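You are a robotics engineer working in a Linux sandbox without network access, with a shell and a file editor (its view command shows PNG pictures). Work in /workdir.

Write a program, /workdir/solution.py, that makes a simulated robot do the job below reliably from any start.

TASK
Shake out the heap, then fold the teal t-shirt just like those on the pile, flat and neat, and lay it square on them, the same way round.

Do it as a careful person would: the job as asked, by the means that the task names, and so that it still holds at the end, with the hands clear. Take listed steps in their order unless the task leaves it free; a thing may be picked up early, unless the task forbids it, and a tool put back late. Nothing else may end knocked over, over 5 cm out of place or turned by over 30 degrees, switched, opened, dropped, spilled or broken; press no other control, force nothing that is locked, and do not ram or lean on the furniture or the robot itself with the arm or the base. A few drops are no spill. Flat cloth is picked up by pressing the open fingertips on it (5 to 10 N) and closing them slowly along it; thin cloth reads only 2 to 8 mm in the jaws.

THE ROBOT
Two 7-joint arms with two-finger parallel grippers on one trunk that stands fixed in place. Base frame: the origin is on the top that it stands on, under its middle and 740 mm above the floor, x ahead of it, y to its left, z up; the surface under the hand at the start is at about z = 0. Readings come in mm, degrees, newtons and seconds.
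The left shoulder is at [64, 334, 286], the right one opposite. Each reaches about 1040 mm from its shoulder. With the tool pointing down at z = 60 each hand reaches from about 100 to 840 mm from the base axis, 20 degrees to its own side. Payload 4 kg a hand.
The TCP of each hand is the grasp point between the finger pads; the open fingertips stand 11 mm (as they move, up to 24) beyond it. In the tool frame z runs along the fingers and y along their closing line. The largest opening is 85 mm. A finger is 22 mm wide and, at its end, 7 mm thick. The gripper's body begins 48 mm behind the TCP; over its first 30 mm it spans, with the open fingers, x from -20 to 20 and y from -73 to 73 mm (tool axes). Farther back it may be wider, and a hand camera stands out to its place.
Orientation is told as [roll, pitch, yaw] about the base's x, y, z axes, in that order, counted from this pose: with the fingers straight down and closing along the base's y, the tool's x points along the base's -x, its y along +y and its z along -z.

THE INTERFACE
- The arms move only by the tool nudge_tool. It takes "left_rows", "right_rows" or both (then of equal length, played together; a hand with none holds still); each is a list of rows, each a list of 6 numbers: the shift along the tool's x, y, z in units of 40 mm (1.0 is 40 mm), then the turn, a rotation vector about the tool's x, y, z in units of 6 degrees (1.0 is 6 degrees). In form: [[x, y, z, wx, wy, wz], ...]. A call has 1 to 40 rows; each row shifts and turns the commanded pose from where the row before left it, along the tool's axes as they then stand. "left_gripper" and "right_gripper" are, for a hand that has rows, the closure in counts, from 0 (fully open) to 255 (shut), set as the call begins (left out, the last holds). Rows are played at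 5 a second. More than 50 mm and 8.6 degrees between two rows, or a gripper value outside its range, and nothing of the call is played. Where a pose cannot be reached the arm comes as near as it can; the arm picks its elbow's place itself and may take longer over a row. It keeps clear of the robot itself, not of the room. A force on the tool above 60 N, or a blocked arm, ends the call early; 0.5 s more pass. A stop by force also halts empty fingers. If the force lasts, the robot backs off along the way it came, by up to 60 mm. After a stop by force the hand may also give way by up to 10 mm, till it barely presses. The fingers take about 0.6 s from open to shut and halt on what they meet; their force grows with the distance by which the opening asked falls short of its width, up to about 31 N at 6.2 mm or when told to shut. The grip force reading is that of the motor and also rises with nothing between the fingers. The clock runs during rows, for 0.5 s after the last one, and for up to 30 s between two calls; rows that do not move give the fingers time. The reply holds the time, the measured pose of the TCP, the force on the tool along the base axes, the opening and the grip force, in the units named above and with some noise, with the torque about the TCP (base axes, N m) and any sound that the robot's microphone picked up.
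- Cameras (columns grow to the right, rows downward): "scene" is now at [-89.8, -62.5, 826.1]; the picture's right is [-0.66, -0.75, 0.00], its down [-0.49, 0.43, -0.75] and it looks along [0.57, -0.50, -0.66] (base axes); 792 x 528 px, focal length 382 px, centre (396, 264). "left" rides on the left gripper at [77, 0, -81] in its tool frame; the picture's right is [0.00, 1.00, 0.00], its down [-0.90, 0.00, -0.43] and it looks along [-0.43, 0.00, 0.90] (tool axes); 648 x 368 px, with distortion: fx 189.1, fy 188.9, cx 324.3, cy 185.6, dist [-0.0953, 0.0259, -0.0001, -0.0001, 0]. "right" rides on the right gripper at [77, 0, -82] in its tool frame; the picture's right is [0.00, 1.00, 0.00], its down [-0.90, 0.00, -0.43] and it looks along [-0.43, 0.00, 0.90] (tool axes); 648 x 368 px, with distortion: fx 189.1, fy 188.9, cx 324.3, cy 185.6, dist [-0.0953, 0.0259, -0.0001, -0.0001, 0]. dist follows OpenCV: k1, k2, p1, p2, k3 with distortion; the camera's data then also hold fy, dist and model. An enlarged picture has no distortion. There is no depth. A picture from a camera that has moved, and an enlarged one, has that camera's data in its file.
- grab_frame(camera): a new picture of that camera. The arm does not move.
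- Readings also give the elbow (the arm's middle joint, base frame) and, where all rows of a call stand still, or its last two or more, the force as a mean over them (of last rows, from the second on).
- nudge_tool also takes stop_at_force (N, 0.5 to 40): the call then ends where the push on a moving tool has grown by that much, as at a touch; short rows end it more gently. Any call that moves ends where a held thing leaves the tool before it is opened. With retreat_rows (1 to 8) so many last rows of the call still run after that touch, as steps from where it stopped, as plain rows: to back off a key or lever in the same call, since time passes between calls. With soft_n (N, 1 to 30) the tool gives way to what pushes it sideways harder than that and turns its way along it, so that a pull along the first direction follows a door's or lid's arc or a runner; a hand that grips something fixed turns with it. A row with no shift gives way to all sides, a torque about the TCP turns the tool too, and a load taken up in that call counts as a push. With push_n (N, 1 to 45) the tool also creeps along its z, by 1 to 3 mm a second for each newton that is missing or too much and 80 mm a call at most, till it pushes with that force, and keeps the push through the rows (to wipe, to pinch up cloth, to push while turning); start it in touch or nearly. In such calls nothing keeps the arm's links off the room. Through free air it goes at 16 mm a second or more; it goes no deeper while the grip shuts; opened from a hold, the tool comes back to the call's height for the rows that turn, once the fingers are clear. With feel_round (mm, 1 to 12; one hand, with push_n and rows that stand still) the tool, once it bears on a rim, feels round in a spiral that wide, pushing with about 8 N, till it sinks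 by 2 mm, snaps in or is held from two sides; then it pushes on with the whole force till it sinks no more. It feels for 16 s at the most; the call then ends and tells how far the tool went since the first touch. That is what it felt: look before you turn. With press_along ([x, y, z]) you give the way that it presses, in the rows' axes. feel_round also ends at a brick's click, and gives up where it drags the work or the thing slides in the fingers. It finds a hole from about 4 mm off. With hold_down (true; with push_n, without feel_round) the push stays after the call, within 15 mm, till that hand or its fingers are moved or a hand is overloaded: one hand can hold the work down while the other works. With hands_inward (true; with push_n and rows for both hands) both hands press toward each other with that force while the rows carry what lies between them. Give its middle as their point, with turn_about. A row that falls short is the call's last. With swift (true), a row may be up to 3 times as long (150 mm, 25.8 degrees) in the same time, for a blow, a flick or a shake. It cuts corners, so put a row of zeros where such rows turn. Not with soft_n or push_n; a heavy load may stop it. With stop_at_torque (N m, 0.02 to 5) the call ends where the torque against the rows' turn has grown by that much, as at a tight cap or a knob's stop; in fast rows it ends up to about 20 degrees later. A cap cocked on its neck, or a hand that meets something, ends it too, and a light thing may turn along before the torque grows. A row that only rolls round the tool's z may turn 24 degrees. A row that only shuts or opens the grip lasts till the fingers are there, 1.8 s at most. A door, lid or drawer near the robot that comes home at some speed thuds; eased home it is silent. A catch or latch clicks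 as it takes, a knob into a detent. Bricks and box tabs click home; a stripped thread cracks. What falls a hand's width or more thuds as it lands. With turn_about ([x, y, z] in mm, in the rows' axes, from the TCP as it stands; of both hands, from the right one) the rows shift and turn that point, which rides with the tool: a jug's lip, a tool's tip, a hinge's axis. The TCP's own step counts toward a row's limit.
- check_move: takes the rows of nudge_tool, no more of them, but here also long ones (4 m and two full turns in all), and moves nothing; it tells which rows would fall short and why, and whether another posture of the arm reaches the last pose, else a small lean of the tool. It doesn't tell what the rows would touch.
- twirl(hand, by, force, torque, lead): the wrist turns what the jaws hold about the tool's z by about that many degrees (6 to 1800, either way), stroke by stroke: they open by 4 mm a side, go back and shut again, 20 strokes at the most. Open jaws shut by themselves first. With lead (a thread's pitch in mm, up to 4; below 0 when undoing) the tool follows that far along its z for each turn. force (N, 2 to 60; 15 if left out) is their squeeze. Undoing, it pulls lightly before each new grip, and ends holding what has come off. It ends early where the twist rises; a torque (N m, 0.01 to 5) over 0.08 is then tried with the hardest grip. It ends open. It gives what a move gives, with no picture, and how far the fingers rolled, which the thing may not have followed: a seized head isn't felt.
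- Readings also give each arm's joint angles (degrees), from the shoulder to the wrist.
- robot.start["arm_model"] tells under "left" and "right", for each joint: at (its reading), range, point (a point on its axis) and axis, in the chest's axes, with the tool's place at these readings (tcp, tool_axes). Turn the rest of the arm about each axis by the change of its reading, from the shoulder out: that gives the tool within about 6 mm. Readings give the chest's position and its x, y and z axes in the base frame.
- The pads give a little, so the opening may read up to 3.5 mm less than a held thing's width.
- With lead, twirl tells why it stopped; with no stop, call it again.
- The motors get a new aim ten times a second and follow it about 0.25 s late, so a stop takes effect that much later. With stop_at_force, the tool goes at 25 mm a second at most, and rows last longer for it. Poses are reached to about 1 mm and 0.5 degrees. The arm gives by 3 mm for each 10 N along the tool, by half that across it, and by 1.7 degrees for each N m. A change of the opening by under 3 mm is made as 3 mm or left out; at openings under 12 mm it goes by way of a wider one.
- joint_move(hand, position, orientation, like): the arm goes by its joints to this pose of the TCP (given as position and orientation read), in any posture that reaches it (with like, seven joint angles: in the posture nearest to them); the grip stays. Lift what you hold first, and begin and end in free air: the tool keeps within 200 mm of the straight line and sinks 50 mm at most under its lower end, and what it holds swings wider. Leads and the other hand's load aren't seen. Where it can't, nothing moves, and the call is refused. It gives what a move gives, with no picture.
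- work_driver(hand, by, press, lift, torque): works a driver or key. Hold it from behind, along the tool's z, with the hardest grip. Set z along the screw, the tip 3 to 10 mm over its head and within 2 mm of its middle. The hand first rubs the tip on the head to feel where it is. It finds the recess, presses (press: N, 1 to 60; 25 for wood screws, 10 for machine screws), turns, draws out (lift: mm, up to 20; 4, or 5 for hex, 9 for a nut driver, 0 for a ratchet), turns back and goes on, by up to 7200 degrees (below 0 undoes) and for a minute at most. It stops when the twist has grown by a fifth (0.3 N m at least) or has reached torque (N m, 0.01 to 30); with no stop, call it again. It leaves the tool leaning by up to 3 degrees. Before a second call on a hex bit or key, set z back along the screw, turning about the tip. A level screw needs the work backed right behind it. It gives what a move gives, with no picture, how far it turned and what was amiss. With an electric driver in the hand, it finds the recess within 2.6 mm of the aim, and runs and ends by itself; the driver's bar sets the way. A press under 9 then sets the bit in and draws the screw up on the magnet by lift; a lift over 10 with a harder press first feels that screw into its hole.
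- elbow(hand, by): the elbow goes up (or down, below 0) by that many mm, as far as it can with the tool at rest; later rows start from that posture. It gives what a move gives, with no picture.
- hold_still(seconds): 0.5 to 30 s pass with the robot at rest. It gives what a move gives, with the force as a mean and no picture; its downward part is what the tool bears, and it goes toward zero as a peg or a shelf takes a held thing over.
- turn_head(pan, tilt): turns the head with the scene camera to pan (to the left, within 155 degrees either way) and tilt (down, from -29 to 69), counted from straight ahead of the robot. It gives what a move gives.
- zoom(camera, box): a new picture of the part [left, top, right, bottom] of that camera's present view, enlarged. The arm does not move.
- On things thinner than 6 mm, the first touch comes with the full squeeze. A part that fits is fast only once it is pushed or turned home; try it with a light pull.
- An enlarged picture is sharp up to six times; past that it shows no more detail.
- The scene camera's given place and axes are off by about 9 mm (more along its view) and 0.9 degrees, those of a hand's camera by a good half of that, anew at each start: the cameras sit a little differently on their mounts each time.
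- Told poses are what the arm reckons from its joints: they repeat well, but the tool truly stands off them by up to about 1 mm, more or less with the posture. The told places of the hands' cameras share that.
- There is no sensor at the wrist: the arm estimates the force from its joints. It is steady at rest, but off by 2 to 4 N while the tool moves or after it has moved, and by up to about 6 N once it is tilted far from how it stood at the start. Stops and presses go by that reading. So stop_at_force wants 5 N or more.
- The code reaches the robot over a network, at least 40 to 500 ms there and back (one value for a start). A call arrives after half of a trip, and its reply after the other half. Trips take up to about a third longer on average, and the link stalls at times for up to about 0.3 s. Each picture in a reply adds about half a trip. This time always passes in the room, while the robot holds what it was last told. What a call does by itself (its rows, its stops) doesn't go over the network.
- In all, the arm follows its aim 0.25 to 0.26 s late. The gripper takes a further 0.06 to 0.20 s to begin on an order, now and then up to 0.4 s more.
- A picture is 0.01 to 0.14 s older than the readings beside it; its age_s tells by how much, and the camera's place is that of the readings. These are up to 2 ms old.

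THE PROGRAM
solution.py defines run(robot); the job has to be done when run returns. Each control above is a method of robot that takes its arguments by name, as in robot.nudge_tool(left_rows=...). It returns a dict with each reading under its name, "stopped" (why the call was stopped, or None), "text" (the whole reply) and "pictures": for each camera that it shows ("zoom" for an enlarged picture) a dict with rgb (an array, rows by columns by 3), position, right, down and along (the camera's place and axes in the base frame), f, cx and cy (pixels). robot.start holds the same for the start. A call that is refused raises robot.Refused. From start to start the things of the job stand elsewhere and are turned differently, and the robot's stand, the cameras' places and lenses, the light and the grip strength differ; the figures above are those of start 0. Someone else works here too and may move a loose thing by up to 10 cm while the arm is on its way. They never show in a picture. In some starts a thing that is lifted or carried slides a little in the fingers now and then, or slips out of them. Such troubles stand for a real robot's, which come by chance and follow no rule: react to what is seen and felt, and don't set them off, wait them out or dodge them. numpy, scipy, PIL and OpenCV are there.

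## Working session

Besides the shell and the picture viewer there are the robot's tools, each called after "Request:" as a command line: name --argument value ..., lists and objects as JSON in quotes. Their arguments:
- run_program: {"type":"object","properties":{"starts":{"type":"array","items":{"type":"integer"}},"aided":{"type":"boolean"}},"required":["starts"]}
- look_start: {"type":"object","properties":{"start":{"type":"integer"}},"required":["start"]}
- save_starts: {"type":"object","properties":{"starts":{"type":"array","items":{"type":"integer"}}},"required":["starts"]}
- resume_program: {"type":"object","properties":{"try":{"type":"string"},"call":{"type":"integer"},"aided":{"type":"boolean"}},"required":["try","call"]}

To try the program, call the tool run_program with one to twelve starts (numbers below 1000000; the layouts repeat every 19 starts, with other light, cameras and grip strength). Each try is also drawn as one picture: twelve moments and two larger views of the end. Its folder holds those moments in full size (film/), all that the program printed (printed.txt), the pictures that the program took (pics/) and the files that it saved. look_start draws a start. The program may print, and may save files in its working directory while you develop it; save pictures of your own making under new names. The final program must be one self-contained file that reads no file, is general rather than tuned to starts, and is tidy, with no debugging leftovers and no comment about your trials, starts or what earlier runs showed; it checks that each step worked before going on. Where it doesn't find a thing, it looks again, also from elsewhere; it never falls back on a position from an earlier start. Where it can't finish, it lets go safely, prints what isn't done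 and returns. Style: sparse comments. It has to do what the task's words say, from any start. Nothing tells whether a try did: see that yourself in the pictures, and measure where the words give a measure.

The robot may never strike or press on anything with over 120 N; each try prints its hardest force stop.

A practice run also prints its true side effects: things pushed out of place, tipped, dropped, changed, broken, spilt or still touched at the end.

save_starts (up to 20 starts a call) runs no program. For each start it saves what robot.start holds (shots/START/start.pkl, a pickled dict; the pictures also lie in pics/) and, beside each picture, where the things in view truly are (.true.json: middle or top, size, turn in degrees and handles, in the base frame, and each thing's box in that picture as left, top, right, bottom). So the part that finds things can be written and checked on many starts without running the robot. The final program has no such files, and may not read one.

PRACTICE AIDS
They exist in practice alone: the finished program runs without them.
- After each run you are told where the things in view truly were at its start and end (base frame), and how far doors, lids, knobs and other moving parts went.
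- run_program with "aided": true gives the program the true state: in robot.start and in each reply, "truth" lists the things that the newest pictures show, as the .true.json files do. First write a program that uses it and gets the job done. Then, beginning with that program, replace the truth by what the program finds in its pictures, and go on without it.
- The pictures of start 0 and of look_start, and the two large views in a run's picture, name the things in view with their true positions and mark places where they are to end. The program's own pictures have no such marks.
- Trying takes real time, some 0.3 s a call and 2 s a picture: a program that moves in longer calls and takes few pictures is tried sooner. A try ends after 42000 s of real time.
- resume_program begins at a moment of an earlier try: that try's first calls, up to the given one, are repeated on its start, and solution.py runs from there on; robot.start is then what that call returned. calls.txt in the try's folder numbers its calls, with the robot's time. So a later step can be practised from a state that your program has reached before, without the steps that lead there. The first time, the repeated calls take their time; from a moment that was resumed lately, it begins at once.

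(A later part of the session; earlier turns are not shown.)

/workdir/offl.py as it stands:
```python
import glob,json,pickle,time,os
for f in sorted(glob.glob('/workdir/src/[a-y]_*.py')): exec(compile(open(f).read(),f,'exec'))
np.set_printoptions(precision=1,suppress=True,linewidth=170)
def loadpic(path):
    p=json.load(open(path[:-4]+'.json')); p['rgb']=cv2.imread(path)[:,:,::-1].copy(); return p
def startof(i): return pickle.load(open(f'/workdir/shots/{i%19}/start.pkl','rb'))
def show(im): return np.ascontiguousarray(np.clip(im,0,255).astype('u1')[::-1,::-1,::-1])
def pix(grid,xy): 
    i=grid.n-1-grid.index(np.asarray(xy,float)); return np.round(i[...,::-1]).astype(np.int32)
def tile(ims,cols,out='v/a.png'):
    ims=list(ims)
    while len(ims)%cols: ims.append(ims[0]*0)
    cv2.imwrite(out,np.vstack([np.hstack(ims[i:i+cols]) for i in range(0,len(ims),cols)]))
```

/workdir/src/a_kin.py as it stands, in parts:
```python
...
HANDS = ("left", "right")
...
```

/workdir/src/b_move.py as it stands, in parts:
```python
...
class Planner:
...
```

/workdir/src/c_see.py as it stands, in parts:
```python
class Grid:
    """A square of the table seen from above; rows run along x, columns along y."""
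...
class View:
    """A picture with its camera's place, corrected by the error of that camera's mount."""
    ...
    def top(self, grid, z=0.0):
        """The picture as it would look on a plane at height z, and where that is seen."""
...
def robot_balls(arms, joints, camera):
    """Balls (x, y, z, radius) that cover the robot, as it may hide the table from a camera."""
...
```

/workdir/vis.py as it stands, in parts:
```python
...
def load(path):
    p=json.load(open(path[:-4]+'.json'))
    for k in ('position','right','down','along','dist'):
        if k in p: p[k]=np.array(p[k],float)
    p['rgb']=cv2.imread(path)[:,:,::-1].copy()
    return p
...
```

View /workdir/v/a.png

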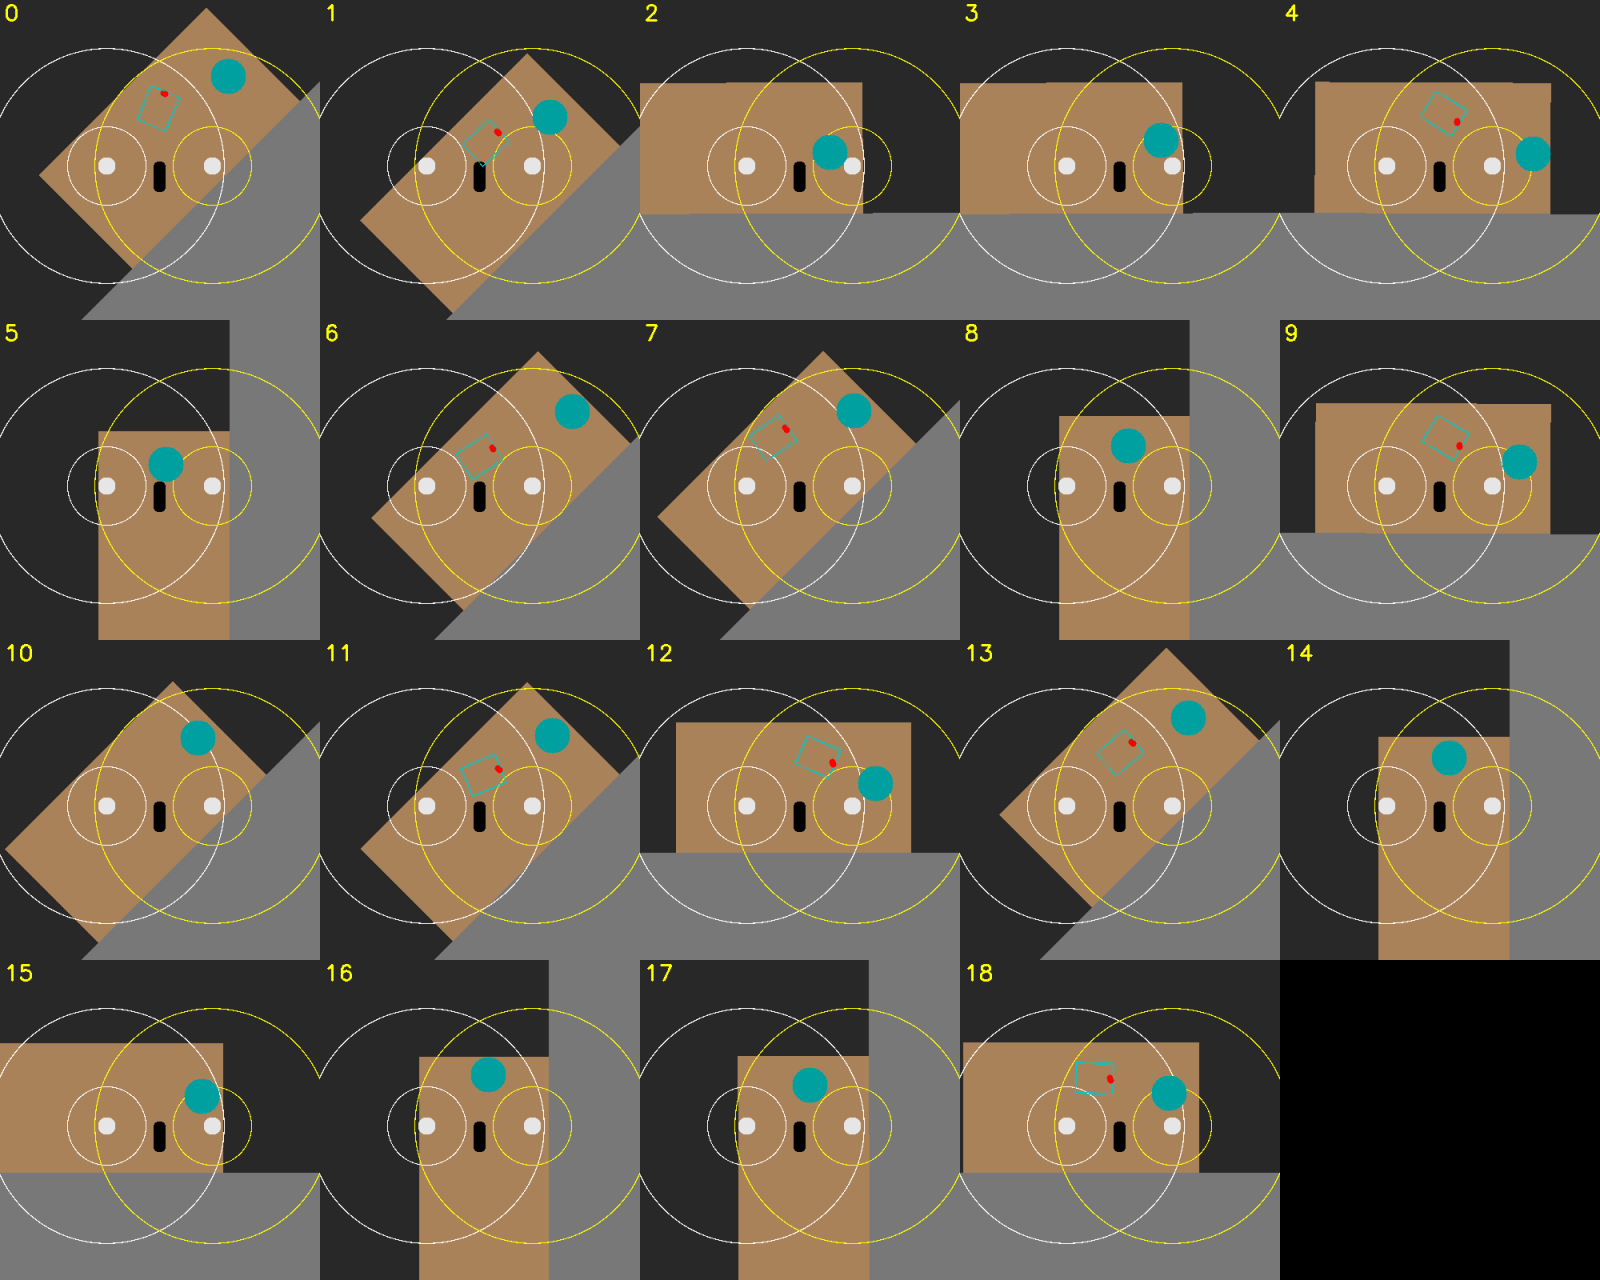

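View /workdir/start0/pics/000_scene.png

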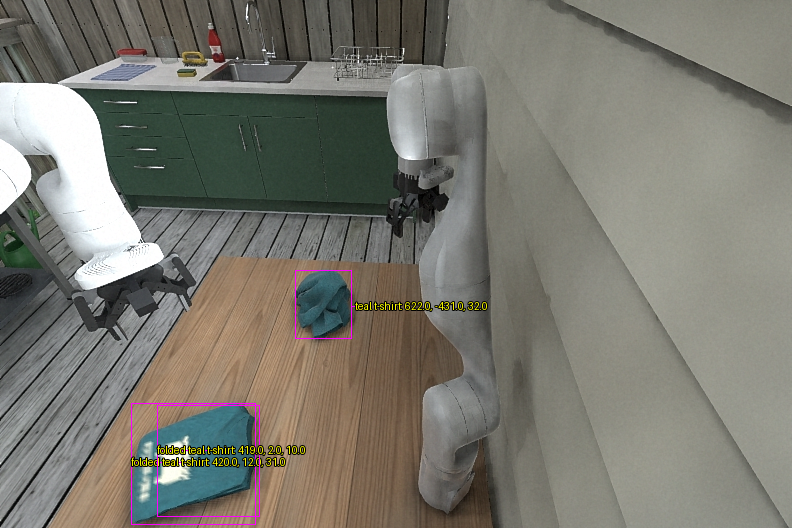

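```bash
cd /workdir && ls runs/011_start48 runs/010_start48 old; for r in 010 011 012 013 015 016 017; do f=$(ls runs/${r}_start48/*.py 2>/dev/null | head -1); if [ -n "$f" ]; then echo "== $r"; sed -n '/^def run(robot)/,$p' $f; fi; done | head -200
```

```text
old:
a_kin.py
b_move.py
c_see.py
dbg.py

runs/010_start48:
calls.txt
film
film.png
log.txt
pics
printed.txt
solution.py

runs/011_start48:
calls.txt
film
film.png
log.txt
pics
printed.txt
solution.py
== 010
def run(robot):
    g=Rig(robot); d=Dbg(g); g.plan.room=room10()
    rng=np.random.default_rng(int(robot.start['pictures']['scene']['f']*10))
    C,mid,_=d.shirt()
    c=C[2]*0.88+0.12*mid
    yaw=np.degrees(bearing(mid-c))
    d.aim([450,-150,0])
    st=reach(g,'left',[Key(at(c,140),turn=yaw,lean=(-30,30)),Key(at(c,0))])
    reach(g,'right',[Key([520,-480,330],turn=(-180,180),lean=(-30,30)),Key([520,-480,300])])
    g.glide({'left':(at(c,2),None)}); shut(g,['left']); d.say('shut','left')
    tw=rng.uniform(-90,90)
    carry(g,{'left':[Key(at(c,100)),Key([470,-300,520],turn=(tw-40,tw+40),lean=(-85,85),roll=(-60,60)),Key([470,-270,400],turn=(-20,20),lean=(-85,85),roll=(-60,60)),Key([470,60,230],turn=(-60,60),lean=(-85,85),roll=(-60,60))]},speed=300); d.say('tail','left')
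    p=d.shot(); d.zoom(p,[470,-150,0],250); C,mid,_=d.shirt(); print(C)
    c=C[3]+unit(mid-C[3])*[15,15,0]; yaw=np.degrees(bearing(mid-c))
    st=reach(g,'right',[Key(at(c,140),turn=yaw,lean=(-30,30)),Key(at(c,0))])
    d.shot('right')
    g.glide({'right':(at(c,1),None)}); shut(g,['right']); d.say('shut')
    W=400; y0=-170
    carry(g,{'right':[Key(at(c,100)),Key([560,y0-W/2,470],turn=(-40,40),lean=(-85,85),roll=(-60,60))],'left':[Key(g.tip('left')+[0,0,60]),Key([560,y0+W/2,470],turn=(-90,90),lean=(-85,85),roll=(-60,60))]},speed=300); d.say('up')
    p=d.shot(); print(d.shirt())
    for i in range(4):
        g.glide({'left':(g.tip('left')+[0,8,0],None),'right':(g.tip('right')-[0,8,0],None)}); W+=16; d.say('wide %d'%W)
        if g.force('right')[1]-g.force('left')[1]>7: break
    p=d.shot(); d.zoom(p,[560,y0,280],300); print(d.shirt())
    F=dict(turn=(-30,30),lean=(-85,85),roll=(-60,60))
    carry(g,{h:[Key([650,y0+s*W/2,340],**F),Key([560,y0+s*W/2,230],**F),Key([400,y0+s*W/2,80],**F),Key([290,y0+s*W/2,15],**F)] for h,s in (('left',1),('right',-1))}); d.say('laid')
    shut(g,HANDS,45)
    g.glide({h:(g.tip(h)+[0,0,120],None) for h in HANDS}); d.say('off')
    reach(g,'right',[Key([420,-560,400],turn=(-180,180),lean=(-30,30)),Key([420,-560,380])])
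    reach(g,'left',[Key([420,400,400],turn=(-180,180),lean=(-30,30)),Key([420,400,380])])
    d.say('away')
    p=d.shot(); d.zoom(p,[450,-170,0],260); print(d.shirt())
    g.call('hold_still',seconds=3); d.say('still','right')
== 011
def run(robot):
    resumed(robot)
    g=Rig(robot); d=Dbg(g); g.plan.room=room10()
    d.shot(); C,mid,_=d.shirt()
    e=unit((C[1]-C[0])[:2]); n=left_of(e); n*=np.sign(n@(mid-C[0])[:2])
    pts={'left':C[1][:2]-e*16+n*14,'right':C[0][:2]+e*16+n*14}
    yaw=np.degrees(bearing(n))
    for h in HANDS: reach(g,h,[Key(at(pts[h],130),turn=yaw,lean=(-30,30)),Key(at(pts[h],0))],jaws=30)
    g.glide({h:(at(pts[h],0),None) for h in HANDS}); d.say('down'); shut(g,HANDS); d.say('shut')
    d.shot('left'); d.shot('right')
    W=275; y0=-170
    S=(('left',1),('right',-1))
    carry(g,{h:[Key(at(pts[h],100)),Key([560,y0+s*W/2,520],**F)] for h,s in S},speed=300); d.say('up')
    p=d.shot(); d.zoom(p,[560,y0,280],300); print(d.shirt())
    carry(g,{h:[Key([300,y0+s*W/2,500],**F),Key([260,y0+s*W/2,400],**F),Key([400,y0+s*W/2,230],**F),Key([560,y0+s*W/2,80],**F),Key([680,y0+s*W/2,10],**F)] for h,s in S}); d.say('laid')
    shut(g,HANDS,45)
    g.glide({h:(g.tip(h)+[0,0,120],None) for h in HANDS}); d.say('off')
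    park(g)
    p=d.shot(); d.zoom(p,[450,-170,0],260); print(d.shirt())
    g.call('hold_still',seconds=1); d.say('still','right')
== 012
def run(robot):
    resumed(robot)
    g=Rig(robot); d=Dbg(g); g.plan.room=room_of(10)
    d.shot(); C,mid,_=d.shirt()
    e=unit((C[1]-C[0])[:2]); n=left_of(e); n*=np.sign(n@(mid-C[0])[:2])
    pts={'left':C[1][:2]-e*16+n*14,'right':C[0][:2]+e*16+n*14}
    yaw=np.degrees(bearing(n))
    for h in HANDS: reach(g,h,[Key(at(pts[h],130),turn=yaw,lean=(-30,30)),Key(at(pts[h],0))],jaws=30)
    g.glide({h:(at(pts[h],0),None) for h in HANDS}); shut(g,HANDS); d.say('shut')
    W=278; y0=-130
    S=(('left',1),('right',-1))
    carry(g,{h:[Key(at(pts[h],100)),Key([600,y0+s*W/2,440],**F),Key([690,y0+s*W/2,430],**F),Key([620,y0+s*W/2,370],**F),Key([450,y0+s*W/2,190],**F),Key([340,y0+s*W/2,50],**F),Key([260,y0+s*W/2,8],**F)] for h,s in S},speed=280); d.say('laid')
    shut(g,HANDS,45)
    g.glide({h:(g.tip(h)+[0,0,120],None) for h in HANDS}); d.say('off')
    park(g,R=(520,-500,400))
    p=d.shot(); d.zoom(p,[470,-130,0],230); print(d.shirt())
    g.call('hold_still',seconds=1); d.say('still','right')
== 013
def run(robot):
    resumed(robot); V=variant()
    g=Rig(robot); d=Dbg(g); g.plan.room=room_of(10)
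    pts={'left':np.array([586.,-62]),'right':np.array([568.,-262])}
    pinch(g,pts,{'left':90+15,'right':90-42}); d.say('shut')
    d.shot('left')
    W=215; y0=-150; S=(('left',1),('right',-1))
    T=dict(lean=(-85,85),roll=(-60,60))
    def K(x,z,s,turn=(-5,5)): return Key([x,y0+s*W/2,z],turn=turn,**T)
    first={'left':(-20,-10),'right':(35,45)}
    if V==0: path=[(600,440),(680,430),(600,385),(420,200),(290,50),(215,10)]
    else: path=[(400,450),(215,430),(290,385),(470,200),(590,50),(665,10)]
    carry(g,{h:[Key(at(pts[h],60)),K(*path[0],s,first[h]),K(*path[1],s)] for h,s in S},speed=280); d.say('up')
    p=d.shot(); d.zoom(p,[path[1][0],y0,230],300)
    carry(g,{h:[K(*q,s) for q in path[2:]] for h,s in S},speed=250); d.say('laid')
    letgo(g,HANDS); d.say('off')
    park(g,R=(520,-500,400))
    p=d.shot(); d.zoom(p,[430,-150,0],260); print(d.shirt())
    g.call('hold_still',seconds=1); d.say('still','right')
== 015
def run(robot):
    resumed(robot); V=variant()
    g=Rig(robot); d=Dbg(g); g.plan.room=room_of(10)
    T=dict(turn=(-3,3),lean=(-60,60),roll=(-5,5))
    pts={'left':np.array([308.,-30]),'right':np.array([300.,-280])}
    pinch(g,pts,{'left':90,'right':90},jaws=36); d.say('shut')
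    carry(g,{h:[Key(at(pts[h],25),**T),Key(at(pts[h]+(-70,30),20),**T),Key(at(pts[h]+(-75,32),6),**T)] for h in HANDS},speed=150)
    letgo(g,HANDS,25,(-15,0,100))
    park(g,R=(520,-500,400))
    p=d.shot(); d.zoom(p,[430,-130,0],280); print(d.shirt())
    g.call('hold_still',seconds=1); d.say('still','right')
== 016
def run(robot):
    resumed(robot); V=variant()
    g=Rig(robot); d=Dbg(g); g.plan.room=room_of(10)
    T=dict(turn=(-3,3),lean=(-60,60),roll=(-5,5))
    o=np.array([218.,-131]); u=heading(np.radians(-4.5)); v=left_of(u)
    P=lambda a,b:o+a*u+b*v
    for s,far,near,sl in ((1,'left','right',(325,192)),(-1,'right','left',(320,180))):
        A={far:P(sl[0],s*sl[1]),near:P(22,s*145)}
        B={far:P(sl[0],s*(190-sl[1])),near:P(22,s*45)}
        pinch(g,A,{h:-4.5 for h in HANDS},jaws=36); d.say('shut')
        carry(g,{h:[Key(q,**T) for q in arc(A[h],B[h])] for h in HANDS},speed=130)
        p=d.shot(); d.zoom(p,[430,-130,0],280)
        letgo(g,HANDS,25,at(-s*v*15,100))
        park(g,R=(520,-500,400))
        p=d.shot(); d.zoom(p,[430,-130,0],280); print(d.shirt())
        g.call('hold_still',seconds=1); d.say('still','right')
== 017
def run(robot):
    resumed(robot); V=variant()
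    g=Rig(robot); d=Dbg(g); g.plan.room=room_of(10)
    T=dict(turn=(-3,3),lean=(-60,60),roll=(-5,5))
    A=np.array([240.,-276]); B=np.array([232.,-205])
    pinch(g,{'left':A},{'left':10},jaws=40); d.say('shut','left')
    carry(g,{'left':[Key(q,**T) for q in arc(A,B)]},speed=130)
    letgo(g,['left'],25,(0,15,100))
    park(g,R=(520,-500,400))
    p=d.shot(); d.zoom(p,[430,-130,0],280); print(d.shirt())
    g.call('hold_still',seconds=1)
    u=heading(np.radians(-2))
    A={'left':np.array([222.,-85]),'right':np.array([218.,-205])}
    sts={}
    for h,s in (('left',1),('right',-1)):
        R=attitude(np.radians([90*s-2,20,0]))
        st=g.plan.stroke(h,[Key(at(A[h],110),turn=88,lean=(18*s,25*s)),Key(at(A[h],0))],others=g.balls(OTHER[h]))
        print(h,st.cost,st.fault,np.degrees(st.angles)); g.travel(h,st.way[0],jaws=40)
    g.glide({h:(at(A[h],0),None) for h in HANDS}); shut(g,HANDS); d.say('shut')
    T=dict(turn=(-1,1),roll=(-5,5))
    carry(g,{h:[Key(q,**T) for q in arc(A[h],A[h]+u*360,hf=0.8,zend=20)] for h in HANDS},speed=180); d.say('over')
    letgo(g,HANDS,25,at(u*15,100))
    park(g,R=(520,-500,400))
    p=d.shot(); d.zoom(p,[430,-130,0],280); print(d.shirt()); print([t for t in d.truth if 'folded' in t['name']])
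    g.call('hold_still',seconds=1); d.say('still','right')
```

```bash
cd /workdir && cat sheet.py; F=""; for r in 010_start48 010_start10 010_start29 010_start67 010_start86 010_start105 011_start48 012_start48 013_start48 014_start48 015_start48 020_start48; do F="$F $(ls runs/$r/pics/*zoom.png | tail -1)"; done; python3 sheet.py 4 480 $F
```

```text
import sys,glob,cv2,numpy as np,os
def sheet(files,cols=3,w=600,out='v/a.png'):
    ims=[]
    h=int(w*2/3)
    for f in files:
        im=cv2.imread(f); k=min(w/im.shape[1],h/im.shape[0])
        im=cv2.resize(im,None,fx=k,fy=k,interpolation=cv2.INTER_AREA)
        c=np.zeros((h,w,3),'u1'); c[:im.shape[0],:im.shape[1]]=im[:h,:w]
        cv2.putText(c,os.path.basename(f)[:-4],(4,16),0,0.55,(0,255,255),1); ims.append(c)
    while len(ims)%cols: ims.append(ims[0]*0)
    cv2.imwrite(out,np.vstack([np.hstack(ims[i:i+cols]) for i in range(0,len(ims),cols)]))
if __name__=='__main__':
    cols,w=int(sys.argv[1]),int(sys.argv[2]); sheet(sys.argv[3:],cols,w)
```

View /workdir/v/a.png

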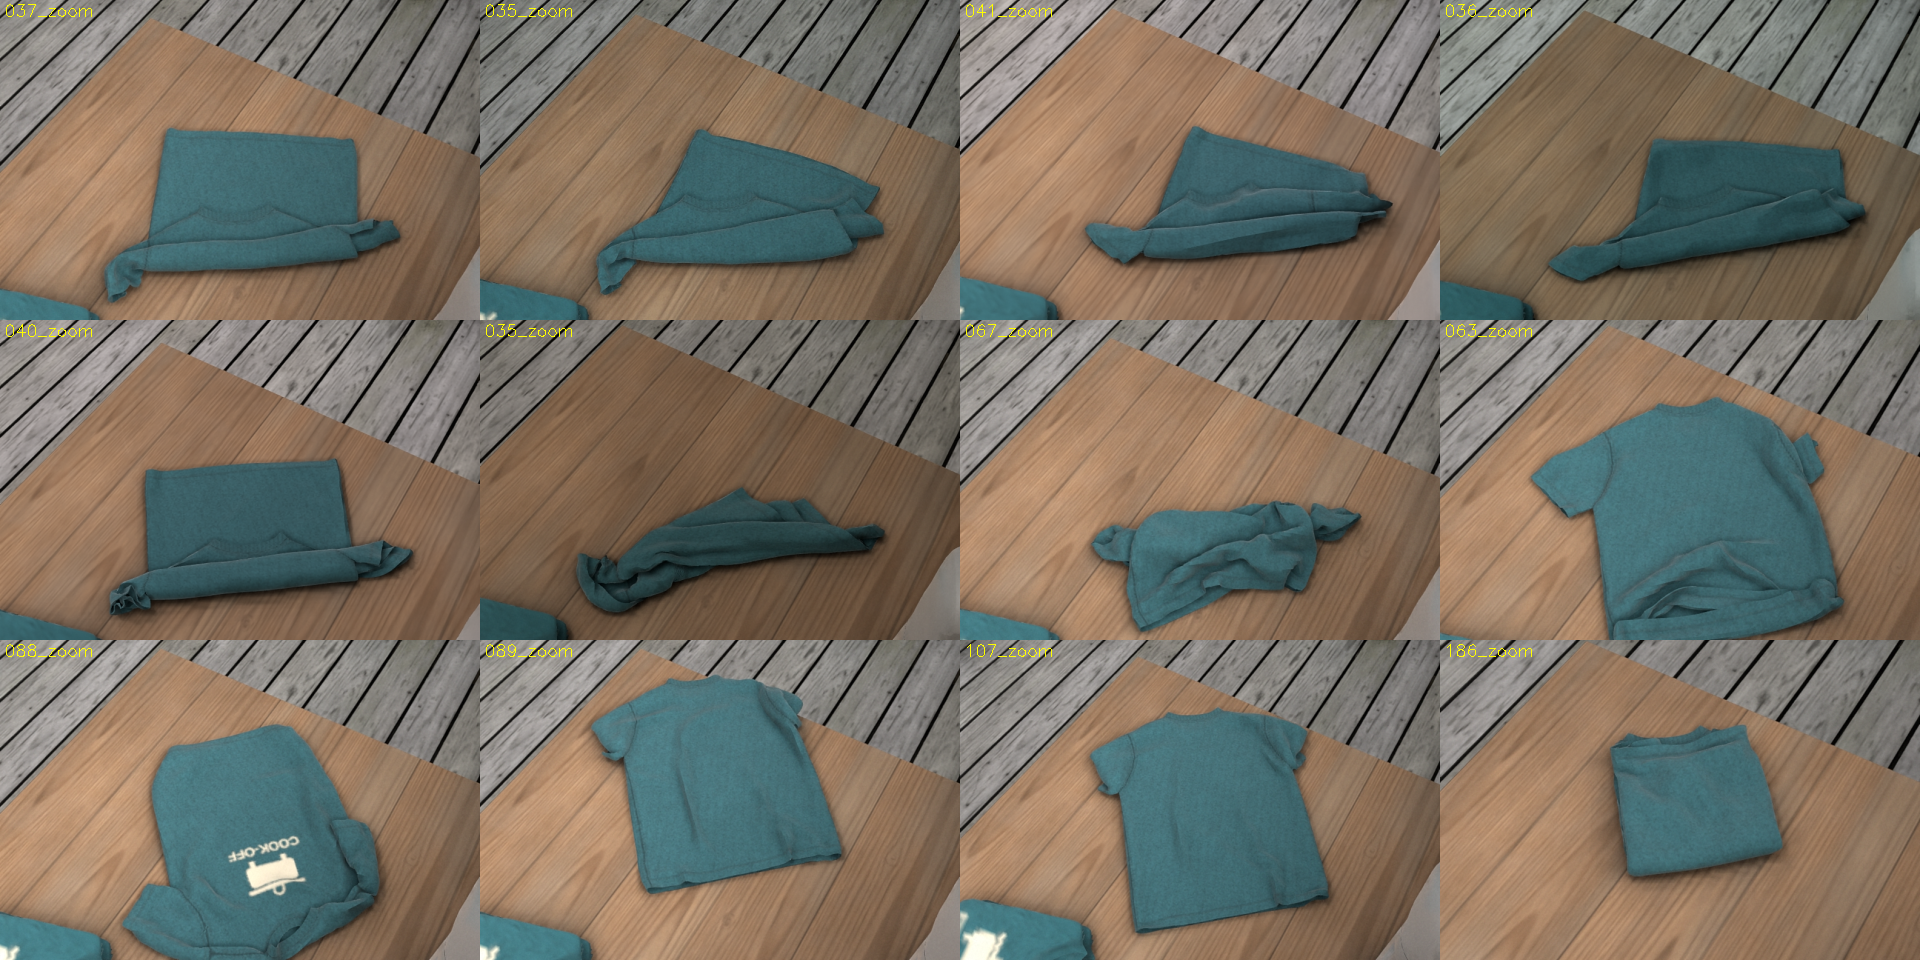

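```bash
cd /workdir && cat t1.py | head -60; ls runs/005_start16/pics; cat runs/005_start16/calls.txt; cat runs/005_start16/pics/004_scene.json 2>/dev/null | head -30
```

```text
exec(open('offl.py').read())
rooms={}
for i in range(19):
    s=startof(i); P=Planner(s); mounts={n:np.zeros(6) for n in ('scene','left','right')}
    q={h:np.radians(s[h+'_joint angles']) for h in HANDS}
    d=glob.glob(f'runs/00[45]_start{i}/pics')[0]
    views=[View(loadpic(f),c,mounts,robot_balls(P.arms,q,c)) for c in ('scene','left','right') for f in sorted(glob.glob(d+f'/*{c}.png'))]
    t=time.time(); r0=find_table(views[:5]); t1=time.time()
    calibrate(views,r0,mounts); t2=time.time(); r=find_table(views[:5])
    print(i,'%.1f'%np.degrees(bearing(r.axes[0])),2*r0.half,2*r.half,r.middle,r.walls,'%.1f %.1f'%(t1-t,t2-t1),*[np.r_[m[:3],np.degrees(m[3:])] for m in mounts.values()][:1])
    rooms[i]=(r.middle,r.axes,r.half,r.walls)
pickle.dump(rooms,open('rooms.pkl','wb'))
000_left.json
000_left.png
000_right.json
000_right.png
000_scene.json
000_scene.png
002_scene.json
002_scene.png
004_scene.json
004_scene.png
006_scene.json
006_scene.png
008_scene.json
008_scene.png
1 1.8 s turn_head
2 1.9 s grab_frame
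3 3.8 s turn_head
4 3.9 s grab_frame
5 5.8 s turn_head
6 5.9 s grab_frame
7 7.9 s turn_head
8 8.0 s grab_frame
{"position": [-89.6, -0.1, 795.9], "right": [-0.0015, -1.0, 0.0], "down": [-0.8824, 0.0013, -0.4705], "along": [0.4705, -0.0007, -0.8824], "f": 300.4, "cx": 396.0, "cy": 264.0, "age_s": 0.036}
```

```bash
cd /workdir && cat > t5.py <<'E'
from offl import *
rooms=pickle.load(open('rooms.pkl','rb'))
ims=[]
for i in range(19):
    s=startof(i); P=Planner(s); mounts={n:np.zeros(6) for n in ('scene','left','right')}
    q={h:np.radians(s[h+'_joint angles']) for h in HANDS}
    d=glob.glob(f'runs/00[45]_start{i}/pics')[0]
    views=[View(loadpic(f),c,mounts,robot_balls(P.arms,q,c)*0) for c in ('scene',) for f in sorted(glob.glob(d+f'/*{c}.png'))]
    g=Grid((200,0),650,4.0); im=np.zeros((g.n,g.n,3))
    for v in views[1:]:
        rgb,seen=v.top(g,40); im[seen]=rgb[seen]
    im=show(im*1.2)
    for x in range(-400,900,100):
        for y in range(-600,700,100): cv2.circle(im,tuple(pix(g,[x,y]).tolist()),2 if x==0 or y==0 else 1,(0,255,255),-1)
    cv2.putText(im,str(i),(5,25),0,0.9,(0,255,255),2)
    if i in (2,3,5,8,10,14,15,16,17): ims.append(cv2.resize(im,None,fx=1.7,fy=1.7))
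tile(ims,3)
E
python3 t5.py
```

```text
(no output)
```

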